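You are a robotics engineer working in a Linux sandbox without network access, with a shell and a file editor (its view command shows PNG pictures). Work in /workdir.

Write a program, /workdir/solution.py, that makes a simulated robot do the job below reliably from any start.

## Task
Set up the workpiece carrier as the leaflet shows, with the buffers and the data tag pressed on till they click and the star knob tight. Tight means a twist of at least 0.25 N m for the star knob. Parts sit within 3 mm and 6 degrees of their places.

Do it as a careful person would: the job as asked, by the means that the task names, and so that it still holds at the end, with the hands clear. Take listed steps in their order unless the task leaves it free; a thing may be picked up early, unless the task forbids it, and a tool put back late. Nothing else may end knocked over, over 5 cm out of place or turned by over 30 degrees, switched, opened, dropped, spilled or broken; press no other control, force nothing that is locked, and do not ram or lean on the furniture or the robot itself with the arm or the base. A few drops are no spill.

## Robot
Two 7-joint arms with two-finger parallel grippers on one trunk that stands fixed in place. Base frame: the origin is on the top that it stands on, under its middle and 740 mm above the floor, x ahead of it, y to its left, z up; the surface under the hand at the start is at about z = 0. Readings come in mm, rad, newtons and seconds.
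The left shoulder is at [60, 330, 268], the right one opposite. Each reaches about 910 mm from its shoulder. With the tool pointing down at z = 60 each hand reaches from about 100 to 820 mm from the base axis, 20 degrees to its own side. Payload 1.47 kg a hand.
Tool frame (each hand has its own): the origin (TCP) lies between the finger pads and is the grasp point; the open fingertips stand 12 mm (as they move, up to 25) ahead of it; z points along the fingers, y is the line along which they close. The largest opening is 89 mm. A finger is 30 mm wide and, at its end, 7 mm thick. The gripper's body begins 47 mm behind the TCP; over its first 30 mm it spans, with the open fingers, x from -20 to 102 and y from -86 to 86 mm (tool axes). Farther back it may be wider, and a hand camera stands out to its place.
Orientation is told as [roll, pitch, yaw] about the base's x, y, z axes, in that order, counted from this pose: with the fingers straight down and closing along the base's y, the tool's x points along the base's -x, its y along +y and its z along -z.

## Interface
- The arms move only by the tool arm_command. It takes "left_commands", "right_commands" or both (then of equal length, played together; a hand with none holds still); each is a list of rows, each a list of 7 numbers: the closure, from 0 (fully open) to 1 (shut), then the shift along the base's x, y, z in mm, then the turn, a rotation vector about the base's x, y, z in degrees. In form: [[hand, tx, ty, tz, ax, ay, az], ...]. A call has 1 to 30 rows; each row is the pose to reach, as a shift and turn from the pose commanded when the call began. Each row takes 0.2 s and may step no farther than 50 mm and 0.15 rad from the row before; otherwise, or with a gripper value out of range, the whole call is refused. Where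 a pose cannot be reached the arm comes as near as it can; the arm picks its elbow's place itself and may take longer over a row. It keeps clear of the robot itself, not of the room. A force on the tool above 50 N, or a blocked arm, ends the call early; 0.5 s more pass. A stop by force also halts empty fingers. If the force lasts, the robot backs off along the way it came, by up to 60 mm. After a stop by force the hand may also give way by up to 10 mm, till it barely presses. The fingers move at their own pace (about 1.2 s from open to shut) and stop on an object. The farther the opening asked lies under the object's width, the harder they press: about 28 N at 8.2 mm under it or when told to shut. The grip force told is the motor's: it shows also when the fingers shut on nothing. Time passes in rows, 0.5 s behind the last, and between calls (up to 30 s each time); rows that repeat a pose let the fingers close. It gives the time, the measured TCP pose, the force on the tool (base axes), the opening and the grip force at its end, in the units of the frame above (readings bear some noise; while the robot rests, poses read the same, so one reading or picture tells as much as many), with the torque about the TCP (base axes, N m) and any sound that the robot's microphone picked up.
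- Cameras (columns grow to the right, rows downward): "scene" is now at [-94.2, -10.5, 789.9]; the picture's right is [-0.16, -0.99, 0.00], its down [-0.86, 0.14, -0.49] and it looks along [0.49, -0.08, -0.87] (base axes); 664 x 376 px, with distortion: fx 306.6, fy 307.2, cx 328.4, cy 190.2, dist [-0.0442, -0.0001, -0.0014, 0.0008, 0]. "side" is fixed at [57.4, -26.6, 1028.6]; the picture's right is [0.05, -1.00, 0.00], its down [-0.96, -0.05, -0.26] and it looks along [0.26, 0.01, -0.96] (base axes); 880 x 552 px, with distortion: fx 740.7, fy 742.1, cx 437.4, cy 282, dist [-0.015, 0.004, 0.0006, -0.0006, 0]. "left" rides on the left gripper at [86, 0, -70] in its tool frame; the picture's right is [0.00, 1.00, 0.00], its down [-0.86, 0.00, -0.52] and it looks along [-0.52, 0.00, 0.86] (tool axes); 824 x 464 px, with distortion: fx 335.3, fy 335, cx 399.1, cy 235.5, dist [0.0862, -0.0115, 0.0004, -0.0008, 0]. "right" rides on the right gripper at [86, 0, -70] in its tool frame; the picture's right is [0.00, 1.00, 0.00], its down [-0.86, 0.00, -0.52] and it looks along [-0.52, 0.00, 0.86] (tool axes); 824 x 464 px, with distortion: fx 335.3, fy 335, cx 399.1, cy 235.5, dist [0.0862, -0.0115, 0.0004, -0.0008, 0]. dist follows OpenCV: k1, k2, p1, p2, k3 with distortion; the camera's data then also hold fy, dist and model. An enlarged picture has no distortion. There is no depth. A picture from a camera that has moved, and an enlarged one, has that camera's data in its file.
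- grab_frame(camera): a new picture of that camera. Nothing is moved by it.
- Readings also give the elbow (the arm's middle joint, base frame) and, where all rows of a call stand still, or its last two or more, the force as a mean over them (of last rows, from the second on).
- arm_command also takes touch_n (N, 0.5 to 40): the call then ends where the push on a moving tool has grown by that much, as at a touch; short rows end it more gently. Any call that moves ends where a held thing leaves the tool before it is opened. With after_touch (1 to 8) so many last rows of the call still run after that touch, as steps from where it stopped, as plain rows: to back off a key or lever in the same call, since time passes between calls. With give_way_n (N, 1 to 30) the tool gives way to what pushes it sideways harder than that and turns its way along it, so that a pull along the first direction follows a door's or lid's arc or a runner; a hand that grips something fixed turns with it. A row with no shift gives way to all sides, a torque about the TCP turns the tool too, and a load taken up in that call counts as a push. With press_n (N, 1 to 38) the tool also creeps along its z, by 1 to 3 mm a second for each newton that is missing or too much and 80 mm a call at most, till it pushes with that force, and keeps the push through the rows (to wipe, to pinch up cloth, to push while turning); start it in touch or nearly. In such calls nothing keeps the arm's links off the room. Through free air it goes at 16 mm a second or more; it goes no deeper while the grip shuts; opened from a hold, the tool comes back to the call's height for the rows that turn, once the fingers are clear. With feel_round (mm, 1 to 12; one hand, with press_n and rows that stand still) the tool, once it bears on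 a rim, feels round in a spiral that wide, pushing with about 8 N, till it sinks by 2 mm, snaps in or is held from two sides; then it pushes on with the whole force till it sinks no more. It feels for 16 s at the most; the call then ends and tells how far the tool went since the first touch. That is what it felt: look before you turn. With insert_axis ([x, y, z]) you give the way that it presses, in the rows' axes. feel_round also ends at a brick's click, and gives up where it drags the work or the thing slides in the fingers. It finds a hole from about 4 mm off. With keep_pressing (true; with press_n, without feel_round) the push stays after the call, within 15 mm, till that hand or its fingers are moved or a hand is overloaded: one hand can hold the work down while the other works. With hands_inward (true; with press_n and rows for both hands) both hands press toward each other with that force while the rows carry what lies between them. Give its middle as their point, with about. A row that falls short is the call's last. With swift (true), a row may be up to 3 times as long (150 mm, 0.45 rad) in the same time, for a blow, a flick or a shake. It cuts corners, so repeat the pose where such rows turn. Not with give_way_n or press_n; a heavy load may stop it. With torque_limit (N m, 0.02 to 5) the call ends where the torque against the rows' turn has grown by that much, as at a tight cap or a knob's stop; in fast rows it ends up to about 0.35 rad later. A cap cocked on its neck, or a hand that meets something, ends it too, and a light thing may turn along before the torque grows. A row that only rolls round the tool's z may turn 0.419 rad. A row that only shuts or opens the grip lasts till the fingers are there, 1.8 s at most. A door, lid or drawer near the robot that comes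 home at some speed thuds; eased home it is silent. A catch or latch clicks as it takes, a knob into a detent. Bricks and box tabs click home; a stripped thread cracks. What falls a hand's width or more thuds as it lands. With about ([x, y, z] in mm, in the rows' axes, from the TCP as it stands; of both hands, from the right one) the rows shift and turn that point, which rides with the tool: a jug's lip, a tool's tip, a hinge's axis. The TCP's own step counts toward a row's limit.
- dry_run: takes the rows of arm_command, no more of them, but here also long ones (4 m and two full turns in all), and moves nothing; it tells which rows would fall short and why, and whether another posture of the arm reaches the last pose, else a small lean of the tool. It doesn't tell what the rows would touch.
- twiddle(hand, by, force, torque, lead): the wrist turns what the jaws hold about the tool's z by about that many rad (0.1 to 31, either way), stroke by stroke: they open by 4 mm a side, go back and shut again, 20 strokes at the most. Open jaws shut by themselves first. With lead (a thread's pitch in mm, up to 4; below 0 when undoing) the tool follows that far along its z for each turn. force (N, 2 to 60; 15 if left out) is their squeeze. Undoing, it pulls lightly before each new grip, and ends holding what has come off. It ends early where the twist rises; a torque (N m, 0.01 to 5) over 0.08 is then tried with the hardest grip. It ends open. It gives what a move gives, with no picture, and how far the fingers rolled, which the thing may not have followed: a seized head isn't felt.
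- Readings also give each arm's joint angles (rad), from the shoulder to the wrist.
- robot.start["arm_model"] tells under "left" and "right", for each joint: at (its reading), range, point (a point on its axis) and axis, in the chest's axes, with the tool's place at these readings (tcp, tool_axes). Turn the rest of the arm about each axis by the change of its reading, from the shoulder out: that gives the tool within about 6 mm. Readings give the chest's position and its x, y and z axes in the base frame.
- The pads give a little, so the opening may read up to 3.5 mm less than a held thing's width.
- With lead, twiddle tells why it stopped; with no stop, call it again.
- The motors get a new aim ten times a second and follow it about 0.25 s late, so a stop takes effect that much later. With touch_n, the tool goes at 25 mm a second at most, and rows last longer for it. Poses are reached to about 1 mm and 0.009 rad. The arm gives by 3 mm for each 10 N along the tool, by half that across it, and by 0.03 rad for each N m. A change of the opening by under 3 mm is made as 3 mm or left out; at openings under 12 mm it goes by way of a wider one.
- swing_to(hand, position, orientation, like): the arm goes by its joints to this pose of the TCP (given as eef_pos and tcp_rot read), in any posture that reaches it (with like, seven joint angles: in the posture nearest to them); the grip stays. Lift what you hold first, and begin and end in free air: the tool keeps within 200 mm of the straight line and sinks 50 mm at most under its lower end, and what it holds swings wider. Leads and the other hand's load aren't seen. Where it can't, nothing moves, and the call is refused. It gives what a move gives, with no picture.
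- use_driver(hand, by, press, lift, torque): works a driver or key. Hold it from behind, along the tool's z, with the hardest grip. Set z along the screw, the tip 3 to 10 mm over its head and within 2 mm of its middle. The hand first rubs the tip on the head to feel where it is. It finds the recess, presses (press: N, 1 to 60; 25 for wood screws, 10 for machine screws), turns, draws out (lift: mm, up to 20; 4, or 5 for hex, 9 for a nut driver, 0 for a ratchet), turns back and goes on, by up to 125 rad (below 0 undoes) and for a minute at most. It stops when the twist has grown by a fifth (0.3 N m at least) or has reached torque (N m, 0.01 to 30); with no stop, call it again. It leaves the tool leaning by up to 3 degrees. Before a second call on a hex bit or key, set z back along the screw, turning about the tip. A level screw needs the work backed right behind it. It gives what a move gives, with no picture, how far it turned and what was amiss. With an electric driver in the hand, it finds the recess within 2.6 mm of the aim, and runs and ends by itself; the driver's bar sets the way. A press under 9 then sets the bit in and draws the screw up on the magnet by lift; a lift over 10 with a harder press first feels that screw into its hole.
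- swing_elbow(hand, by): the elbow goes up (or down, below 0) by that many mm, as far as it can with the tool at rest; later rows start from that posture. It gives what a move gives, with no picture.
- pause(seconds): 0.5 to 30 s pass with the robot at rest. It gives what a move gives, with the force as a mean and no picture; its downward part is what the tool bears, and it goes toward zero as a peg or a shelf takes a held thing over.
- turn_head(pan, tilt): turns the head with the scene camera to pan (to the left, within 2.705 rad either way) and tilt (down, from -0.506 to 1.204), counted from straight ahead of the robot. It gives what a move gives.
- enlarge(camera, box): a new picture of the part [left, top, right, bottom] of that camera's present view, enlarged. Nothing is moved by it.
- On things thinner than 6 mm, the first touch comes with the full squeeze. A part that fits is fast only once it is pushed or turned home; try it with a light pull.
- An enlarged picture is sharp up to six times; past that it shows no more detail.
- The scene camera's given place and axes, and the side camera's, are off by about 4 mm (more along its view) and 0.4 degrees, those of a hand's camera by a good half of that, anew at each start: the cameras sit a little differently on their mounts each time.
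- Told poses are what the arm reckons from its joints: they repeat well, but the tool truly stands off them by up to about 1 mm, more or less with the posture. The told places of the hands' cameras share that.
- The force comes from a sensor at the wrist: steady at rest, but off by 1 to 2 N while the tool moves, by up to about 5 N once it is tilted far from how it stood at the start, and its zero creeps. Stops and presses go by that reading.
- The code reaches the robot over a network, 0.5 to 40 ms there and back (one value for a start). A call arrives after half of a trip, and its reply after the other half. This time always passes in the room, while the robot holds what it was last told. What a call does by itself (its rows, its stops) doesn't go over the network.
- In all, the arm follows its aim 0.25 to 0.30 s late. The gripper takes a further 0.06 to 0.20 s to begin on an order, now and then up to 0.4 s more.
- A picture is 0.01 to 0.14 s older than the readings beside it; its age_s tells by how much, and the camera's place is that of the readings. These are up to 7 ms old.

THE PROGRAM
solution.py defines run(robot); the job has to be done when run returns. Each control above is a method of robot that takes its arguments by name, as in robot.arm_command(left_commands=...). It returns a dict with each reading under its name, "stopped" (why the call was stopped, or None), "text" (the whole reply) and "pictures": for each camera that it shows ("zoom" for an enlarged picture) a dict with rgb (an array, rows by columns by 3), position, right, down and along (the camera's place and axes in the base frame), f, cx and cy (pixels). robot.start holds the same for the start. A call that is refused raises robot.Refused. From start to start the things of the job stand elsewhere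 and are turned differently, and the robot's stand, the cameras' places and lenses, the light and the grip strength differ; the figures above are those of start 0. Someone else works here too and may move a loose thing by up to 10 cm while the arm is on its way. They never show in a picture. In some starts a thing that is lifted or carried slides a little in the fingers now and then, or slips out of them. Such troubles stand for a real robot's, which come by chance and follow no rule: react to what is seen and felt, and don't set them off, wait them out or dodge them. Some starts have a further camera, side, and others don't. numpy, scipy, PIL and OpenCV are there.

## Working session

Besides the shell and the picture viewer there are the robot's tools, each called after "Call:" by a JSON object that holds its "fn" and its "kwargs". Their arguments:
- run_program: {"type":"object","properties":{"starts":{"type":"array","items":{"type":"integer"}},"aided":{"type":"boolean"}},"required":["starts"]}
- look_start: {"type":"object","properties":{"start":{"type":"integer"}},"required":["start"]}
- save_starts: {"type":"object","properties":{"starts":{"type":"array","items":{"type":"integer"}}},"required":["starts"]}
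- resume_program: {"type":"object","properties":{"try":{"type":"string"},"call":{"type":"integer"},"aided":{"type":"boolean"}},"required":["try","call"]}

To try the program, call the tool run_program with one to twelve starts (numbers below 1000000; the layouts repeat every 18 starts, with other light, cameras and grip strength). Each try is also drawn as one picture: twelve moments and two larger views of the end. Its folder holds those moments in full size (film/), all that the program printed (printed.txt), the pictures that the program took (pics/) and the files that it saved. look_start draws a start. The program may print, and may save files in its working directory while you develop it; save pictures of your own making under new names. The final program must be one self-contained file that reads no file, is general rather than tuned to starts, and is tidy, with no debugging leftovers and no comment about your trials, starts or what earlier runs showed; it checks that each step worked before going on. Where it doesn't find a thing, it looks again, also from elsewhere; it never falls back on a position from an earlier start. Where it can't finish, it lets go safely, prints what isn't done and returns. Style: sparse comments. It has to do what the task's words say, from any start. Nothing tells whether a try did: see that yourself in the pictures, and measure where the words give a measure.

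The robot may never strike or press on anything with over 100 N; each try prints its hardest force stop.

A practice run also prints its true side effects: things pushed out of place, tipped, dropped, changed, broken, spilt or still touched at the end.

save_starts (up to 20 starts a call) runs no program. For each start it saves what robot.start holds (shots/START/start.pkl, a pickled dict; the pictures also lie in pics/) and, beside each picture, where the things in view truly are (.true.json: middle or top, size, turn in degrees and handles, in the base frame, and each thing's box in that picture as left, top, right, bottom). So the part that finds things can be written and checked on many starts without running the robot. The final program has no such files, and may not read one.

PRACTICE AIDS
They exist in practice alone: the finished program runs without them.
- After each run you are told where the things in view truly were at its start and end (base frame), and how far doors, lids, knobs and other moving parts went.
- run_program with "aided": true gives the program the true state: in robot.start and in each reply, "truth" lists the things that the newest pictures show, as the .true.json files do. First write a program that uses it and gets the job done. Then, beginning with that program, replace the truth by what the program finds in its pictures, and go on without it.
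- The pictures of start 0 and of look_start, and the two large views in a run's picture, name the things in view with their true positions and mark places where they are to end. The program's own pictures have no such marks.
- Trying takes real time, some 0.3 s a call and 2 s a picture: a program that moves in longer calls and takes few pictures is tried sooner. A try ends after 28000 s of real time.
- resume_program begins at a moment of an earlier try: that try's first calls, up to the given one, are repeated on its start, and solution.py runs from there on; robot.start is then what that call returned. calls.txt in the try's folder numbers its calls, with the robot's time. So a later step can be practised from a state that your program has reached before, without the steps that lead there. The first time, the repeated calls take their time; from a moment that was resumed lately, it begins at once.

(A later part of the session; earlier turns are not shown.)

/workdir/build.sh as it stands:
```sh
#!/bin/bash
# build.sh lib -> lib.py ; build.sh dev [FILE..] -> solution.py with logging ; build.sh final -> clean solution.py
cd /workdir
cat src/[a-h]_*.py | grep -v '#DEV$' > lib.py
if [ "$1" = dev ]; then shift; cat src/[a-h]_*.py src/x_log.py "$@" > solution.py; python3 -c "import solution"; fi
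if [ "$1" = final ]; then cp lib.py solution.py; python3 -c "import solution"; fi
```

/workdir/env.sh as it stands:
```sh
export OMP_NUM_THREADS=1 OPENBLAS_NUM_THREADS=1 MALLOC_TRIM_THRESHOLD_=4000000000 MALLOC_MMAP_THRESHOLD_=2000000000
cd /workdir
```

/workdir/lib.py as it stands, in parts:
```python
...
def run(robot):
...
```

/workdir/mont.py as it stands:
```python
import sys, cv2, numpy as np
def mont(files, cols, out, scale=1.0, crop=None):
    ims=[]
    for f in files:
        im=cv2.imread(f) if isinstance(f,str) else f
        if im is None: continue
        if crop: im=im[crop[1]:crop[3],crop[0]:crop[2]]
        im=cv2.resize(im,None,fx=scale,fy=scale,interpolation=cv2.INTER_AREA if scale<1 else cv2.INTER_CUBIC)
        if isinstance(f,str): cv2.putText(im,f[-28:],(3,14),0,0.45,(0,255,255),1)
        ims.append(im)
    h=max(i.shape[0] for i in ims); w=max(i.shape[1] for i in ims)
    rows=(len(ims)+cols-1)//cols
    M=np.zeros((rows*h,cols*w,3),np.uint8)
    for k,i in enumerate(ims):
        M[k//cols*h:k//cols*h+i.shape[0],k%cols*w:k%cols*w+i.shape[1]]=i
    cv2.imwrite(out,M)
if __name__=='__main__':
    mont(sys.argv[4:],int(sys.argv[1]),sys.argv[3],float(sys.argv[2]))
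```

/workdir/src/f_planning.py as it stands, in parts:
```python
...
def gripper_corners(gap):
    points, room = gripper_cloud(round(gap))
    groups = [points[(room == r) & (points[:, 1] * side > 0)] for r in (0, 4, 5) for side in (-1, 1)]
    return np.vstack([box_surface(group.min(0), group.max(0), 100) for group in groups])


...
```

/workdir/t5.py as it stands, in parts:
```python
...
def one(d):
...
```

```bash
cd /workdir && cat src/f_*.py src/g_*.py
```

```text
# ---------------------------------------------------------------- grasps

# Where the fingers may take a part: from and to which height, and its width there.
BANDS = {
    'buffer': [(0.5, 19.5, 38)], 'tag': [(0.5, 12.3, 29.8)], 'washer': [(0.4, 7.6, 31.4)], 'nest': [(0, 16, 48)],
    'bush': [(14.5, 22.5, 27.6), (1.7, 14, 17.7)], 'knob': [(16, 25, 38.5), (0, 16, 18.4)],
    'thin pin': [(18, 30, 21.8), (30, 47, 11.8)], 'thick pin': [(18, 30, 21.8), (30, 47, 15.7)],
}
PUSH_FITS = ('buffer', 'tag')
APPROACH = 55.0


class Grip(NamedTuple):
    T: np.ndarray
    lean: int
    width: float
    cost: float


class Plan(NamedTuple):
    cost: float
    hand: Hand
    grip: Grip
    opening: float
    pick: np.ndarray
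    place: np.ndarray
    final: bool


@functools.lru_cache(None)
def grips(kind):
    """The ways to hold a part, as poses of the tool in the part's frame, closing along its y."""
    result = []
    for low, high, width in BANDS[kind]:
        tip = fingertip(width)
        wider = [solid for solid in own_solids(kind) if kind in PROFILES and solid[1][0] > width / 2 + 3]
        leans, offsets = ((0, -10, 10, 20), (0,)) if kind == 'nest' else (range(-170, 190, 10), (0, -5, 5, -9, 9))
        for lean, offset, depth in itertools.product(leans, offsets, (0, 1.25, 2.5, 4, 6, 8, 12)):
            T = pose(UP * (low + high) / 2 - tool(0, lean) @ [offset, 0, tip - depth], tool(0, lean))
            x, _, z = apply(inverse(T), np.arange(low + 0.25, high, 0.5)[:, None] * UP).T
            contact = 0.5 * ramp(np.minimum(15 - np.abs(x), tip - z), 0, 3.5).sum()
            if contact > 3 and all(distance(apply(T, gripper_cloud(round(width))[0]), solid).min() > 1.5 for solid in wider):
                result.append(Grip(T, lean, width, 5 / min(contact, 10) + 0.05 * abs(offset) + 0.01 * abs(depth - 5)))
    return result


def spins(kind, grip):
    """The turns about the part's axis at which the grip can be taken."""
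    if kind == 'nest':
        return np.array([pose(R=turn_z(turn)) for turn in (0, 180)])
    step = 60 if kind == 'knob' and grip.width > 30 else 15
    return np.array([pose(R=turn_z(turn)) for turn in range(0, 360, step)])


def gripper_corners(gap):
    points, room = gripper_cloud(round(gap))
    groups = [points[(room == r) & (points[:, 1] * side > 0)] for r in (0, 4, 5) for side in (-1, 1)]
    return np.vstack([box_surface(group.min(0), group.max(0), 100) for group in groups])


def tightness(T, gaps, solids):
    """A cost for how close the gripper at T comes to things; it may come closer from above than from the side."""
    if min(clearance(T, gap, solids) for gap in gaps) < 0.9:
        return np.inf
    side = min(clearance(shifted(T, UP * 4), gap, solids) for gap in gaps)
    return 0.25 * max(4.5 - side, 0) ** 2


def backed(T, by):
    return shifted(T, -by * T[:3, 2])


def seating(hand, kind, grip, seat, solids):
    """The cost and the tool's pose of the best way to put the part in its seat with this grip."""
    if not -40 <= grip.lean <= 60 or kind == 'knob' and (grip.width < 30 or grip.lean or abs(grip.T[0, 3]) > 1):
        return np.inf, None
    turns = [np.eye(4)] if kind == 'nest' else [pose(R=turn_z(turn)) for turn in range(0, 360, 15)]
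    corners = gripper_corners(grip.width + 6)
    best = np.inf, None
    for T in (seat @ turn @ grip.T for turn in turns):
        if cloud_clearance(apply(T, corners), 0, solids) > 0.9:
            cost = hand.effort(T)
            if cost < best[0]:
                best = min(best, (cost + tightness(T, (grip.width, grip.width + 6), solids), T), key=lambda option: option[0])
    return best[0] + (abs(grip.lean) / (15 if kind in PUSH_FITS else 25)) ** 1.5, best[1]


def station(hand, bare, solids):
    """A free place on the mat, with a bearing in which the tool can lean far to both sides there."""
    free = ndimage.distance_transform_edt(bare) * CELL
    places = AREA[::5, ::5][free[::5, ::5] > 35]
    best = np.inf, None
    for place in places[np.argsort(norm(places - [270, 150 * hand.side, 0]))][:60]:
        for yaw in range(0, 360, 30):
            poses = [pose(place + UP * 38, tool(yaw, lean)) for lean in (58, -30)]
            cost = norm(place - [270, 150 * hand.side, 0]) / 400 - min(free[tuple(((place - AREA[0, 0])[:2] / CELL).astype(int))], 70) / 50
            if cost + 1 < best[0] and all(clearance(T, 50, solids) > 8 for T in poses):
                cost += sum(hand.effort(T) for T in poses) / 2
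                if cost < best[0] and hand.route(shifted(poses[0], UP * 30), poses):
                    best = cost, pose(place, turn_z(yaw))
    return best[1]


def setting_down(thing, grip, place, solids):
    """The cost and the tool's pose of the best way to set the part down with this grip, nearer to upright."""
    options = [(np.inf, None)]
    stages = [(0, 6)] * ('pin' not in thing.kind) + [(side, 12 if thing.tilt > 105 else 18) for side in (90, -90)]
    for (tilt, cost), slack in itertools.product(stages if place is not None else (), (0, -8, 8)):
        lean = np.degrees(wrap(np.radians(grip.lean + tilt + slack)))
        if -35 <= lean <= 62 and (thing.kind not in ('nest', 'washer') or tilt == 0):
            R = turn_y(tilt + slack)
            middle = UP * resting_heights(thing.kind, R, [0])[0]
            T = place @ pose(middle, R) @ pose(-UP * height(thing.kind) / 2) @ grip.T
            cost += abs(slack) / 8 + (abs(lean - 10) / 45) ** 2
            options.append((cost + tightness(T, (grip.width, grip.width + 10), solids), T))
    return min(options, key=lambda option: option[0])


def picks(thing, solids):
    """Grips and poses of the tool that take the thing without the gripper's corners touching anything."""
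    options = [(grip, T) for grip in grips(thing.kind) for T in thing.T @ spins(thing.kind, grip) @ grip.T
               if T[2, 2] < -0.45 and T[2, 0] > -0.6]
    result = []
    for width in {grip.width for grip, _ in options}:
        batch = [(grip, T) for grip, T in options if grip.width == width]
        poses = np.array([T for _, T in batch])
        points = gripper_corners(width + 5) @ poses[:, :3, :3].transpose(0, 2, 1) + poses[:, None, :3, 3]
        near = [solid for solid in solids if distance(thing.centre, solid) < 160]
        result += [option for option, room in zip(batch, cloud_clearance(points, 0, near)) if room > 0.9]
    return result


def plans(cell, thing, seat):
    """Ways to take the thing to its seat, or to a better pose on the table; the best first."""
    solids = cell.solids(but=thing)
    options = picks(thing, solids)
    stations = functools.lru_cache(None)(lambda hand: station(hand, cell.bare_mat(but=thing), solids))
    outcomes, queue, count = {}, [], itertools.count()
    for (grip, T), hand in itertools.product(options, cell.hands):
        awkward = (angle_between(T[:3, 2], -UP) / 45) ** 2 + 2 * T[2, 1] ** 2 + max(-hand.side * thing.centre[1], 0) / 40
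        queue.append((grip.cost + awkward + min(abs(grip.lean) / 25, 3.3) ** 1.5, next(count), grip.cost + awkward, hand, grip, T))
    heapq.heapify(queue)
    while queue:
        bound, _, cost, hand, grip, T = heapq.heappop(queue)
        if isinstance(T, Plan):
            yield T
            continue
        if (hand, id(grip)) not in outcomes:
            outcome = *seating(hand, thing.kind, grip, seat, solids), True
            if outcome[0] > 9:
                outcome = min(outcome, (*setting_down(thing, grip, stations(hand), solids), False), key=lambda option: option[0])
            outcomes[hand, id(grip)] = outcome
        onward, place, final = outcomes[hand, id(grip)]
        if np.isfinite(onward) and cost + onward > bound + 1e-6:
            heapq.heappush(queue, (cost + onward, next(count), cost, hand, grip, T))
        elif np.isfinite(onward):
            tight, opening = min((tightness(T, (grip.width, grip.width + extra), solids) + 2.5 - extra / 4, grip.width + extra)
                                 for extra in (10, 5))
            if np.isfinite(tight) and all(clearance(backed(T, by), opening, solids) > 2 for by in (12, 25, 40, APPROACH)):
                total = cost + onward + tight + hand.effort(T)
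                if np.isfinite(total):
                    heapq.heappush(queue, (total, next(count), 0, hand, grip, Plan(total, hand, grip, opening, T, place, final)))

# ---------------------------------------------------------------- looking

# Poses from which a hand sees its half of the table: x, y, z, bearing and lean; each round looks from elsewhere.
SURVEYS = [((335, 290, 380, 180, 19), (255, 135, 390, 0, 12)),
           ((345, 400, 385, 180, 24), (290, 140, 390, 0, 5)),
           ((330, 170, 385, 180, 22), (300, 380, 390, 0, 10))]


def zoom_box(T, point, zoom):
    """The part of a hand camera's picture that lies round the point."""
    local = apply(inverse(T @ CAMERA), point)
    ray = local[:2] / local[2]
    half = np.array([412, 232]) / zoom
    middle = np.clip([399, 235] + 335 * ray * (1 + 0.08 * ray @ ray), half, [824, 464] - half)
    return [int(value) for value in np.r_[middle - half, middle + half]]


def view_pose(eye, point, yaw):
    """A pose of the tool whose camera, at eye, has the point well clear of the fingers; None if it would not."""
    sight = turn_z(-yaw) @ (point - eye)
    R = tool(yaw, np.clip(23 - np.degrees(np.arctan2(sight[0], -sight[2])), 0, 55))
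    T = pose(eye - R @ CAMERA[:3, 3], R)
    x, y, z = apply(inverse(T @ CAMERA), point)
    return T if abs(x) < 0.7 * z and -0.45 * z < y < 0.02 * z else None


class Cell:
    """The robot and what it knows of the things on the table."""

    def __init__(self, robot):
        self.robot, self.reply = robot, robot.start
        self.things, self.clutter, self.ruled_out = [], [], []
        self.bare = None
        self.calibrated = False
        self.hands = Hand(self, 'left'), Hand(self, 'right')

    def call(self, name, **arguments):
        self.reply = getattr(self.robot, name)(**arguments)
        return self.reply

    def first(self, kind):
        return next((thing for thing in self.things if thing.kind == kind), None)

    def others(self, but=None):
        return [thing for thing in self.things if thing is not but and all(thing is not hand.held for hand in self.hands)]

    def solids(self, but=None):
        return ROBOT_SOLIDS + self.clutter + solids_of(self.others(but))

    def fitted(self):
        return [thing for thing in self.things if thing.seat is not None]

    def bare_mat(self, but):
        bare = self.bare.copy()
        for solid in solids_of(thing for thing in self.others(but) if thing.kind in KIT):
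            bare &= distance(AREA * [1, 1, 0] + UP * solid[0][2, 3], solid) > 0
        return bare

    def move_carrier(self, T):
        self.first('carrier').T = T
        for thing in self.fitted():
            thing.T = T @ thing.seat

    def use(self, hand):
        for other in self.hands:
            if other is not hand:
                other.park()

    def picture(self, hand, box):
        reply = self.robot.enlarge(camera=hand.name, box=box)
        return View(reply['pictures']['zoom'], hand, hand.T, hand.gap)

    def close_up(self, hand, point, zoom):
        return self.picture(hand, zoom_box(hand.T, point, zoom))

    def look(self, hand, point, zoom, earlier=(), high=250, out=140, yaws=(180, 135, 225, 90, 270)):
        """Goes and takes a picture of the point, from another side than the earlier ones; None if it cannot."""
        options, solids = [], self.solids()
        for bearing in circle(12):
            eye = point * [1, 1, 0] + out * bearing + UP * high
            if any(angle_between(bearing, (view.eye - point) * [1, 1, 0]) < 80 for view in earlier):
                continue
            blocked = hidden(point + circle(8) * 12, eye, [s for s in solids if distance(point, s) > 3], 0).mean()
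            for T in (view_pose(eye, point, yaw) for yaw in yaws):
                if T is not None and clearance(T, OPEN, solids) > 20:
                    options.append((hand.effort(T) + 2 * blocked, T))
        for cost, T in sorted(options, key=lambda option: option[0])[:6]:
            if np.isfinite(cost) and hand.go(T):
                return self.close_up(hand, point, zoom)
        return None

    def overview(self, poses):
        views = []
        for hand in self.hands:
            for x, y, z, yaw, lean in poses:
                T = pose([x, y * hand.side, z], tool(yaw, lean))
                if not (self.calibrated or views[-1:] and views[-1].hand is hand) or not hand.go(T):
                    hand.swing(T)
                views.append(self.picture(hand, [100, 0, 700, 338]))
            if hand.mat is None:
                hand.mat = np.mean([mat_colour(view) for view in views[-len(poses):]], 0)
            hand.park()
        return views

    def survey(self, attempt):
        """Looks over the whole table and finds everything that is not yet fitted."""
        views = self.overview(SURVEYS[attempt % len(SURVEYS)])
        fitted, before = self.fitted(), self.first('carrier')
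        flats = []
        for kind in ('nest', 'carrier', 'board B', 'board A'):
            likely = -90 if 'board' in kind else heading(before.T) if kind == 'carrier' and before else None
            if all(thing.kind != kind for thing in fitted):
                flats += filter(None, [find_flat(kind, views, flats, likely)])
        plates = [thing for thing in flats if thing.kind != 'nest']
        if len(plates) < 3:
            raise Trouble('the carrier or a board is not in sight')
        self.things = flats + fitted
        self.things += find_leaflet(views, solids_of(flats))
        self.move_carrier(self.first('carrier').T)
        if not self.calibrated:
            calibrate(views + self.carrier_views(), plates, (8, 6, 4, 3, 2, 1.5, 1))
            self.calibrated = True
        for thing in flats:
            refine(thing, views, (5, 3, 2, 1.5), UPRIGHT if thing.kind == 'nest' else FLAT, self.solids(but=thing))
        self.move_carrier(self.first('carrier').T)
        self.clutter, self.bare = find_clutter(views, self.things)
        wanted = {kind: count - sum(thing.kind == kind for thing in fitted) for kind, count in KIT.items()}
        self.things += find_parts(views, wanted, self.things, self.clutter, self.ruled_out)

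    def carrier_views(self):
        middle, views = apply(self.first('carrier').T, UP * PLATE_TOP), []
        for hand in self.hands:
            own = []
            for yaws in ((180,), (90 * hand.side, 60 * hand.side)):
                own += filter(None, [self.look(hand, middle, 1.2, own, 270, 80, yaws)])
            views += own
            hand.park()
        return views

    def inspect(self, thing):
        """Looks at a loose thing from two sides and corrects its pose."""
        hand = max(self.hands, key=lambda hand: hand.side * thing.centre[1])
        self.use(hand)
        views, others = [], self.others(but=thing)
        for _ in range(2):
            views += filter(None, [self.look(hand, thing.centre, 1.4 if thing.kind == 'nest' else 2.6, views)])
        if thing.kind == 'nest':
            options = [refine(Thing('nest', thing.T @ pose(R=turn_z(turn))), views, (8, 5, 3, 2, 1)) for turn in (0, 180)]
            for option in options:
                option.score = 100 * (edge_support(option, views)[0] - 0.25)
        else:
            alike = [kind for kind in KIT if TINT[kind] == TINT[thing.kind]]
            options = search(alike, thing.centre, views, others, 4) + [judged(thing.kind, thing.T, views, others)]
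        best = max(options, key=lambda option: option.score)
        log('inspect', thing.kind, thing.centre, len(views), [(o.kind, round(o.tilt), round(o.score)) for o in sorted(options, key=lambda o: -o.score)[:4]]) #DEV
        if best.kind != thing.kind or best.score < 20:
            self.ruled_out.append(thing)
            raise Trouble(f'the {thing.kind} is not where it was seen')
        thing.T = settle(best, views, solids_of(others)).T
        log_views('inspect', views, [thing], thing.centre) #DEV
        return views
```

```bash
cd /workdir && cat src/h_*.py src/x_log.py t5.py dev.py
```

```text
# ---------------------------------------------------------------- the job

# The leaflet's steps: the part and its seat on the carrier.
STEPS = ([('buffer', (*at, PLATE_TOP)) for at in STUDS] + [('tag', (*TAG_PEG, PLATE_TOP))]
         + [('bush', (*at, 6)) for at in BUSH_HOLES]
         + [('thin pin', (*BUSH_HOLES[0], 11)), ('thick pin', (*BUSH_HOLES[1], 11))]
         + [('nest', (0, 0, 41)), ('washer', (0, 0, 57)), ('knob', (0, 0, 65))])
# How high above its seat a part meets its post or hole.
MEETS = {'buffer': 15, 'tag': 9, 'bush': 14, 'thin pin': 18, 'thick pin': 18, 'nest': 36, 'washer': 20, 'knob': 12}
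HOVER = 10


def holds(hand, width):
    return width - 4.5 < hand.gap < width + 2.5


def pick(cell, thing, plan, path, views):
    hand = plan.hand
    hand.opening = plan.opening
    hand.follow(path)
    view = cell.close_up(hand, thing.centre, 1.3 if thing.kind == 'nest' else 2.5)
    solids, before = cell.solids(but=thing), thing.T
    alone = refine(Thing(thing.kind, before), [view], (3, 2, 1), (2, 2, 0.5, 0.01, 0.01, 0.03), solids)
    share, length = edge_support(alone, [view], solids)
    log('pregrasp', round(share, 2), round(length), alone.centre - thing.centre) #DEV
    log_views('pregrasp', [view], [alone], thing.centre) #DEV
    if share < 0.25 and length > 30:
        raise Trouble(f'the {thing.kind} has moved')
    settle(thing, views + [view], solids)
    goal = thing.T @ inverse(before) @ plan.pick
    log('  shift', thing.centre - apply(before, UP * height(thing.kind) / 2), thing.centre, round(thing.tilt, 1)) #DEV
    hand.move(backed(goal, 22))
    hand.shift(goal[:3, 3] - hand.T[:3, 3], step=4, touch_n=7)
    short = (goal[:3, 3] - hand.T[:3, 3]) @ goal[:3, 2]
    log('  down', goal[:3, 3] - hand.T[:3, 3], cell.reply['stopped'], hand.reading('wrist_force')) #DEV
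    if short > 2.5:
        raise Trouble(f'the fingers met something beside the {thing.kind}')
    if cell.reply['stopped']:
        hand.shift(-1.0 * goal[:3, 2])
    hand.set_opening(plan.grip.width - 9)
    log('  shut', hand.gap, plan.grip.width, hand.reading('wrist_force'), hand.reading('gripper_force')) #DEV
    if not holds(hand, plan.grip.width):
        raise Trouble(f'the {thing.kind} is not between the fingers')
    hand.held, hand.grip = thing, inverse(shifted(plan.grip.T, plan.grip.T[:3, :3] @ apply(inverse(goal), hand.T[:3, 3]) * [1, 0, 1]))
    stopped = hand.shift(UP * (MEETS[thing.kind] + 15 if thing.seat is None else 40), step=12)
    if stopped or not holds(hand, plan.grip.width):
        raise Trouble(f'the {thing.kind} did not come along')


def let_go(hand, opening):
    thing = hand.held
    if thing:
        thing.T = hand.T @ hand.grip
    hand.set_opening(opening)
    hand.held = None
    hand.shift(-APPROACH * hand.T[:3, 2])


def carry(hand, goal, then, width):
    if not hand.go(goal, then):
        raise Trouble(f'there is no way to carry the {hand.held.kind}')
    if not holds(hand, width):
        raise Trouble(f'the {hand.held.kind} slipped out')


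def set_down(plan):
    hand = plan.hand
    carry(hand, shifted(plan.place, UP * 25), [plan.place], plan.grip.width)
    hand.shift(-UP * 15)
    hand.shift(plan.place[:3, 3] - hand.T[:3, 3] - 3 * UP, step=1.5, touch_n=3)
    log('set down', plan.place[:3, 3] - hand.T[:3, 3], hand.cell.reply['stopped'], hand.reading('wrist_force')) #DEV
    let_go(hand, plan.grip.width + 10)


def track_carrier(cell, view, solids):
    """The carrier's pose as this view shows it."""
    carrier = refine(Thing('carrier', cell.first('carrier').T), [view], (4, 2.5, 1.5, 1, 0.8), FLAT, solids)
    share, length = edge_support(carrier, [view], solids)
    log('carrier', round(share, 2), round(length), carrier.T[:3, 3] - cell.first('carrier').T[:3, 3], round(heading(carrier.T) - heading(cell.first('carrier').T), 2)) #DEV
    if share < 0.3:
        raise Trouble('the carrier has moved')
    cell.move_carrier(carrier.T)
    return carrier.T


def aim(cell, hand, seat):
    """Measures the held part and the carrier in one picture; gives the tool's pose with the part in its seat."""
    part = hand.held
    part.T = hand.T @ hand.grip
    view = cell.close_up(hand, part.centre, 1.3)
    refine(part, [view], (5, 3, 2, 1.3, 0.8), (2, 0.3, 2, 0.002, 0.004, 0.004 if part.kind in PLATES else 0.1))
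    share, length = edge_support(part, [view])
    log('in hand', round(share, 2), round(length), (inverse(hand.T) @ part.T - hand.grip)[:3, 3], round(part.tilt, 1)) #DEV
    log_views('aim', [view], [part, cell.first('carrier')]) #DEV
    if share < 0.2:
        raise Trouble(f'the {part.kind} has shifted in the fingers')
    hand.grip = inverse(hand.T) @ part.T
    seat = track_carrier(cell, view, cell.solids(but=cell.first('carrier')) + part.solids()) @ seat
    if part.kind in PROFILES:
        seat = pose(seat[:3, 3], turn_onto(part.axis, UP) @ part.T[:3, :3])
    return seat @ inverse(hand.grip)


def lower(hand, goal, force):
    """Lowers the held part toward the goal for as long as it slides on; gives the height that is left."""
    left = hand.T[2, 3] - goal[2, 3]
    for _ in range(5):
        stopped = hand.shift(-UP * (left + 1.5), step=1.6, touch_n=force)
        before, left = left, hand.T[2, 3] - goal[2, 3]
        log('  lower', hand.T[:3, 3] - goal[:3, 3], stopped, hand.reading('wrist_force'), sounds(hand.cell.reply)) #DEV
        if not stopped or left < 1.5 or before - left < 0.7:
            break
    return left


def insert(cell, hand, goal):
    kind = hand.held.kind
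    above = shifted(goal, UP * (MEETS[kind] + 3))
    hand.move(above)
    log('  above', above[:3, 3] - hand.T[:3, 3]) #DEV
    if norm(above[:2, 3] - hand.T[:2, 3]) > 0.3:
        hand.move(above)
        log('  above', above[:3, 3] - hand.T[:3, 3]) #DEV
    left = lower(hand, goal, 6)
    if left > MEETS[kind] - 4 and kind != 'knob':
        hand.command(hand.rows([hand.T] * 3), press_n=10, feel_round=3, insert_axis=[0, 0, -1])
        log('  feel', cell.reply['text'][-400:]) #DEV
        left = lower(hand, goal, 6)
    return left


def press_home(cell, hand, goal):
    hand.shift(-UP * (hand.T[2, 3] - goal[2, 3] + 11), step=1.5, touch_n=33)
    log('  press', hand.T[:3, 3] - goal[:3, 3], cell.reply['text'][:900]) #DEV


def screw_on(cell, hand):
    for _ in range(4):
        cell.call('twiddle', hand=hand.name, by=31, force=25, torque=0.4, lead=1.25)
        log('  twiddle', cell.reply['text'][:1200]) #DEV
        if 'twist' in cell.reply['text']:
            break
    hand.opening = hand.gap


def check_seat(cell, hand, thing, seat):
    """Looks whether the part sits in its seat."""
    point = apply(cell.first('carrier').T @ seat, UP * height(thing.kind))
    view = cell.close_up(hand, point, 1.3) if angle_between((hand.T @ CAMERA)[:3, 3] - point, UP) > 18 else cell.look(hand, point, 1.6)
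    solids = cell.solids(but=thing)
    home = track_carrier(cell, view, [s for s in solids if s[1][0] < 99] + thing.solids()) @ seat
    options = [refine(Thing(thing.kind, home @ pose(R=turn_z(spin))), [view], (3, 2, 1.2, 0.8), (0.1, 0.1, 5, 0.001, 0.001, 0.3), solids)
               for spin in ((0, 15, 30, 45) if thing.kind == 'knob' else (0,))]
    share, seen = max(((edge_support(option, [view], solids)[0], option) for option in options), key=lambda pair: pair[0])
    log('seat', thing.kind, round(share, 2), seen.T[:3, 3] - home[:3, 3], round(seen.tilt, 1)) #DEV
    log_views('seat', [view], [seen, cell.first('carrier')]) #DEV
    if share < 0.35 or abs(seen.T[2, 3] - home[2, 3]) > 2.5:
        raise Trouble(f'the {thing.kind} is not in its seat')
    thing.seat, thing.T = seat, home


def fit(cell, plan, seat):
    hand, thing = plan.hand, plan.hand.held
    hover = shifted(plan.place, UP * (MEETS[thing.kind] + HOVER))
    carry(hand, hover, [plan.place], plan.grip.width)
    goal = aim(cell, hand, seat)
    insert(cell, hand, goal)
    if thing.kind in PUSH_FITS:
        press_home(cell, hand, goal)
    if thing.kind == 'knob':
        screw_on(cell, hand)
    let_go(hand, plan.grip.width + (14 if thing.kind == 'knob' else 6))
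    check_seat(cell, hand, thing, seat)


def handle(cell, thing, seat):
    """Takes the thing to its seat, or one stage nearer to upright."""
    views = cell.inspect(thing)
    for plan in itertools.islice(plans(cell, thing, cell.first('carrier').T @ seat), 12):
        cell.use(plan.hand)
        plan.hand.opening = plan.opening
        lifted = shifted(plan.pick, UP * 30)
        path = plan.hand.route(backed(plan.pick, APPROACH), [plan.pick, lifted])
        log('plan', plan.hand.name, round(plan.cost, 2), 'lean', plan.grip.lean, 'width', plan.grip.width, plan.opening, 'final', plan.final, 'path', bool(path), plan.pick[:3, 2], plan.place[:3, 3]) #DEV
        if path:
            pick(cell, thing, plan, path, views)
            return fit(cell, plan, seat) if plan.final else set_down(plan)
    raise Trouble(f'the {thing.kind} cannot be grasped')


def recover(cell):
    for hand in cell.hands:
        if hand.held and hand.gap > hand.opening + 3:
            hand.shift(-UP * 200, step=8, touch_n=4)
        if hand.held or hand.T[2, 3] < 110:
            let_go(hand, min(hand.gap + 10, OPEN))


def do_step(cell, kind, seat):
    troubles, stale = 0, not cell.things
    for _ in range(14):
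        try:
            if stale:
                cell.survey(troubles)
                log_things(cell) #DEV
                stale = False
            loose = [thing for thing in cell.things if thing.kind == kind and thing.seat is None]
            if not loose:
                raise Trouble(f'no {kind} is in sight')
            thing = min(loose, key=lambda thing: thing.tilt // 10 * 1000 - thing.score)
            handle(cell, thing, seat)
            if thing.seat is not None:
                cell.ruled_out = []
                return True
        except Trouble as trouble:
            print(f'{trouble}; looking again')
            log('TROUBLE', trouble) #DEV
            recover(cell)
            troubles, stale = troubles + 1, True
            if troubles > 3:
                break
    return False


def run(robot):
    cell = Cell(robot)
    log_start(cell) #DEV
    for hand in cell.hands:
        hand.move(pose([min(hand.T[0, 3], 400), hand.T[1, 3], 380], hand.T[:3, :3]))
    for number, (kind, at) in enumerate(STEPS):
        log('=== step', number, kind) #DEV
        if not do_step(cell, kind, pose(at)):
            print('not done:', ', '.join(kind for kind, _ in STEPS[number:]))
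            break
    for hand in cell.hands:
        hand.park()

import time as _time
_LOG = dict(cell=None, n=0, t0=_time.time())
np.set_printoptions(precision=2, suppress=True, linewidth=200)
def log(*a):
    c = _LOG['cell']
    with open('log.txt', 'a') as f:
        print('%6.1f' % (c.reply['time'] if c else 0), *[x if not isinstance(x, str) else x.replace('\n', ' / ') for x in a], file=f)
def sounds(reply):
    return [l for l in reply['text'].split('\n') if 'sound' in l.lower() or 'click' in l or 'thud' in l]
def log_start(cell):
    _LOG['cell'] = cell
def log_things(cell):
    for t in cell.things: log('   thing', t.kind, t.centre, round(t.tilt), round(heading(t.T)), round(t.score, 2))
def log_views(tag, views, things, centre=None):
    for view in views:
        im = np.ascontiguousarray(view.rgb[..., ::-1]).copy()
        _LOG['n'] += 1
        for t in things:
            pts = apply(t.T, outline(t.kind, apply(inverse(t.T), view.eye), 2.0)[0]); pts = pts[view.sees(pts)]
            for u in view.project(pts): cv2.circle(im, tuple(np.round(u * 16).astype(int).tolist()), 14, (255, 0, 255), -1, cv2.LINE_AA, 4)
        cv2.imwrite('o%03d_%s_%s.jpg' % (_LOG['n'], tag, things[0].kind.replace(' ', '')), im)
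from dev import *
from multiprocessing import Pool
class R:
    start=pickle.load(open('shots/0/start.pkl','rb'))
    class Refused(Exception): pass
    def dry_run(s,**k): return {'text':'ok'}
def one(d):
    hands,views,flats,parts=full(d); cell=Cell(R()); cell.things=flats+parts; cell.reply=dict(cell.reply)
    for h in cell.hands:
        cell.reply[h.name+'_eef_pos']=[300,200*h.side,200]; cell.reply[h.name+'_tcp_rot']=[0,0,np.pi]; cell.reply[h.name+'_joint angles']=[0]*7
    cell.clutter,cell.bare=find_clutter(views[:4],flats); C=cell.first('carrier').T; out=d[-2:]
    for kind,at in STEPS:
        t=min([t for t in cell.things if t.kind==kind and t.seat is None],key=lambda t:t.tilt); settle(t,[],[]); line=''; t0=time.time(); odd=False
        for k in range(5):
            p=next(plans(cell,t,C@pose(at)),None)
            if p is None: line+=' t%d NONE'%t.tilt; odd=True; break
            line+=' t%d>[%s c%.1f w%.0f+%d b%d lean%d %s]'%(t.tilt,p.hand.name[0],p.cost,p.grip.width,p.opening-p.grip.width,p.grip.lean,angle_between(p.pick[:3,2],-UP)*np.sign(p.pick[2,0]),'seat' if p.final else p.place[:2,3].round())
            odd|=p.cost>3.5
            if p.final: break
            t.T=p.place@inverse(p.grip.T); a=t.axis*([1,1,0] if 45<t.tilt<135 else UP); t.T=pose(t.T[:3,3],turn_onto(t.axis,a)@t.T[:3,:3]); t.T[2,3]-=apply(t.T,part_cloud(kind))[:,2].min()
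        t.seat=pose(at); t.T=C@t.seat
        if odd or time.time()-t0>8: out+='\n   %s %.0fs%s'%(kind,time.time()-t0,line)
    print(out,flush=True)
if __name__=='__main__': Pool(2,maxtasksperchild=1).map(one,[d for d in DIRS if len(sys.argv)<2 or d[-2:] in sys.argv[1:]],1)
import json,glob,sys,os,pickle,time
from lib import *
import lib
from mont import mont
np.set_printoptions(precision=2,suppress=True,linewidth=200)
NAMES={'carrier plate':'carrier','buffer board':'board A','pin board':'board B','nest plate':'nest','leaflet':'leaflet','corner buffer':'buffer','data tag':'tag','brass bush':'bush','thin locating pin':'thin pin','thick locating pin':'thick pin','thick washer':'washer','star knob':'knob'}
DIRS=sorted(glob.glob('runs/00[678]_*'))
class H:
    def __init__(s,n): s.name=n; s.mount=np.eye(4); s.side=1 if n=='left' else -1; s.balance=np.ones(3)
def load(d):
    D=json.load(open(d+'/data.json')); hands={n:H(n) for n in ('left','right')}; views=[]
    for e in D['log']:
        p=dict(e['cam']); p['rgb']=cv2.imread(d+'/d%02d.png'%e['n'])[...,::-1]
        v=View(p,hands[e['hand']],np.array(e['T']),e['gap']); v.tag=e['tag']; v.n=e['n']; views.append(v)
    truth=[]
    for t in D['truth']:
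        k=NAMES[t['name']]
        if any(x.kind==k and norm(x.c-t['centre'])<4 for x in truth): continue
        T=pose(np.array(t['centre'])-UP*t['size'][2]/2,turn_z(t['yaw']))
        if k not in PROFILES and k!='nest': T[2,3]=0
        if k=='leaflet': T=T@pose([0,-96.5,0])
        th=Thing(k,T); th.t=t; th.c=np.array(t['centre']); truth.append(th)
    return hands,views,truth
def draw(view,things,up=1,crop=None,solids=()):
    im=cv2.resize(view.rgb.astype(np.uint8)[...,::-1],None,fx=up,fy=up,interpolation=cv2.INTER_CUBIC)
    for t in things:
        pts=outline(t.kind,apply(inverse(t.T),view.eye),1.5)[0]
        pts=apply(t.T,pts); pts=pts[view.sees(pts,solids)]
        for u in (view.project(pts)+0.5)*up-0.5: cv2.circle(im,tuple(np.round(u*16).astype(int)),12,(255,0,255),-1,cv2.LINE_AA,4)
    if crop is not None:
        X,r=crop; u=view.project(X)*up; h=int(r*view.scale(X)*up)
        im=cv2.getRectSubPix(im,(2*h,2*h),tuple(map(float,u)))
    return im
def loadcal(d):
    hands,views,truth=load(d); c=pickle.load(open(d+'/cal.pkl','rb'))
    for n,h in hands.items(): h.mount=c['mount'][n]
    for v in views: v.slack=c['slack'].get(v.n,np.eye(4))
    for t in truth:
        if t.kind in c['plates']: t.T=c['plates'][t.kind]
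    return hands,views,truth
def full(d):
    hands,views,truth=loadcal(d); P=pickle.load(open(d+'/parts.pkl','rb'))
    for i,T in P.items(): truth[i].T=T
    for h in hands.values(): h.mat=np.mean([mat_colour(v) for v in views[:4] if v.hand is h],0)
    flats=[t for t in truth if t.kind not in PROFILES]; parts=[t for t in truth if t.kind in PROFILES]
    return hands,views,flats,parts
```

View /workdir/start0/pics/000_side.png

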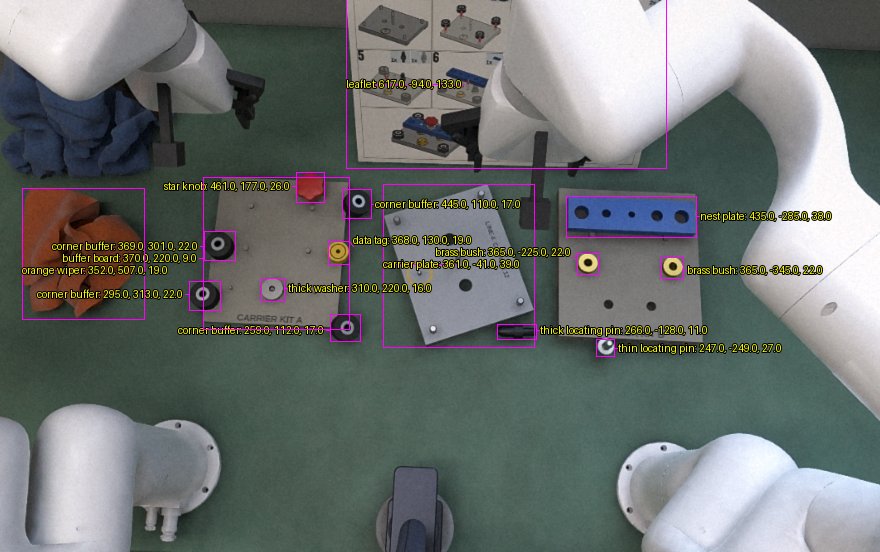

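```bash
cd /workdir && . env.sh && python3 - <<'E'
import re
p='src/f_planning.py'; s=open(p).read()
s=s.replace("def gripper_corners(gap):","@functools.lru_cache(None)\ndef gripper_corners(gap):")
open(p,'w').write(s)
E
./build.sh lib; cat > t6.py <<'E'
import t5,cProfile,pstats,sys
d=[d for d in t5.DIRS if d[-2:]==sys.argv[1]][0]
cProfile.run('t5.one(d)','/tmp/prof'); pstats.Stats('/tmp/prof').sort_stats('cumtime').print_stats(22)
E
timeout 500 python3 t6.py 20 2>&1 | cut -c1-170 | tail -45
```

```text
20
   buffer 31s t0>[l c1.5 w38+10 b0 lean0 seat]
   buffer 46s t0>[l c1.7 w38+10 b0 lean0 seat]
   buffer 44s t0>[l c1.9 w38+10 b0 lean0 seat]
   buffer 64s t36>[l c5.2 w38+10 b-30 lean12 seat]
   tag 42s t0>[l c2.3 w30+9 b-10 lean-9 seat]
   bush 15s t0>[r c2.5 w28+10 b0 lean0 seat]
   bush 19s t0>[r c3.4 w28+10 b0 lean0 seat]
   thin pin 104s t0>[r c3.3 w12+10 b-30 lean-29 seat]
   thick pin 35s t0>[r c1.3 w16+10 b0 lean0 seat]
   washer 10s t0>[l c3.6 w31+10 b0 lean0 seat]
   knob 11s t0>[l c2.0 w38+10 b0 lean0 seat]
Fri Dec 25 06:26:48 2026    /tmp/prof

         108127247 function calls (108034955 primitive calls) in 423.666 seconds

   Ordered by: cumulative time
   List reduced from 397 to 22 due to restriction <22>

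   ncalls  tottime  percall  cumtime  percall filename:lineno(function)
        1    0.000    0.000  423.674  423.674 {built-in method builtins.exec}
        1    0.000    0.000  423.674  423.674 <string>:1(<module>)
        1    0.016    0.016  423.674  423.674 /workdir/t5.py:7(one)
       24    0.591    0.025  422.805   17.617 /workdir/lib.py:1230(plans)
 72098/13    0.021    0.000  422.805   32.523 {built-in method builtins.next}
   149034   93.093    0.001  266.750    0.002 /workdir/lib.py:272(cloud_clearance)
    93381    0.444    0.000  210.948    0.002 /workdir/lib.py:284(clearance)
     1515    0.354    0.000  210.585    0.139 /workdir/lib.py:1170(seating)
199242/179051    0.327    0.000  153.210    0.001 {built-in method builtins.min}
    21567    0.201    0.000  153.043    0.007 /workdir/lib.py:1158(tightness)
    25098    0.613    0.000  121.138    0.005 /workdir/lib.py:409(effort)
    25123    5.812    0.000  104.202    0.004 /workdir/lib.py:316(solve)
    64701    0.079    0.000   95.393    0.001 /workdir/lib.py:1160(<genexpr>)
  1448754   87.926    0.000   87.926    0.000 /workdir/lib.py:105(distance)
    18348    0.086    0.000   81.240    0.004 /workdir/lib.py:1254(<genexpr>)
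 22361161   61.234    0.000   61.234    0.000 {method 'reduce' of 'numpy.ufunc' objects}
   129373   18.845    0.000   61.200    0.000 /workdir/lib.py:303(forward)
    23893    0.057    0.000   57.992    0.002 {built-in method builtins.all}
    38373    0.189    0.000   57.263    0.001 /workdir/lib.py:1162(<genexpr>)
  1343816    2.273    0.000   55.968    0.000 /workdir/lib.py:41(rot)
  1343816   52.621    0.000   52.621    0.000 {Rodrigues}
```

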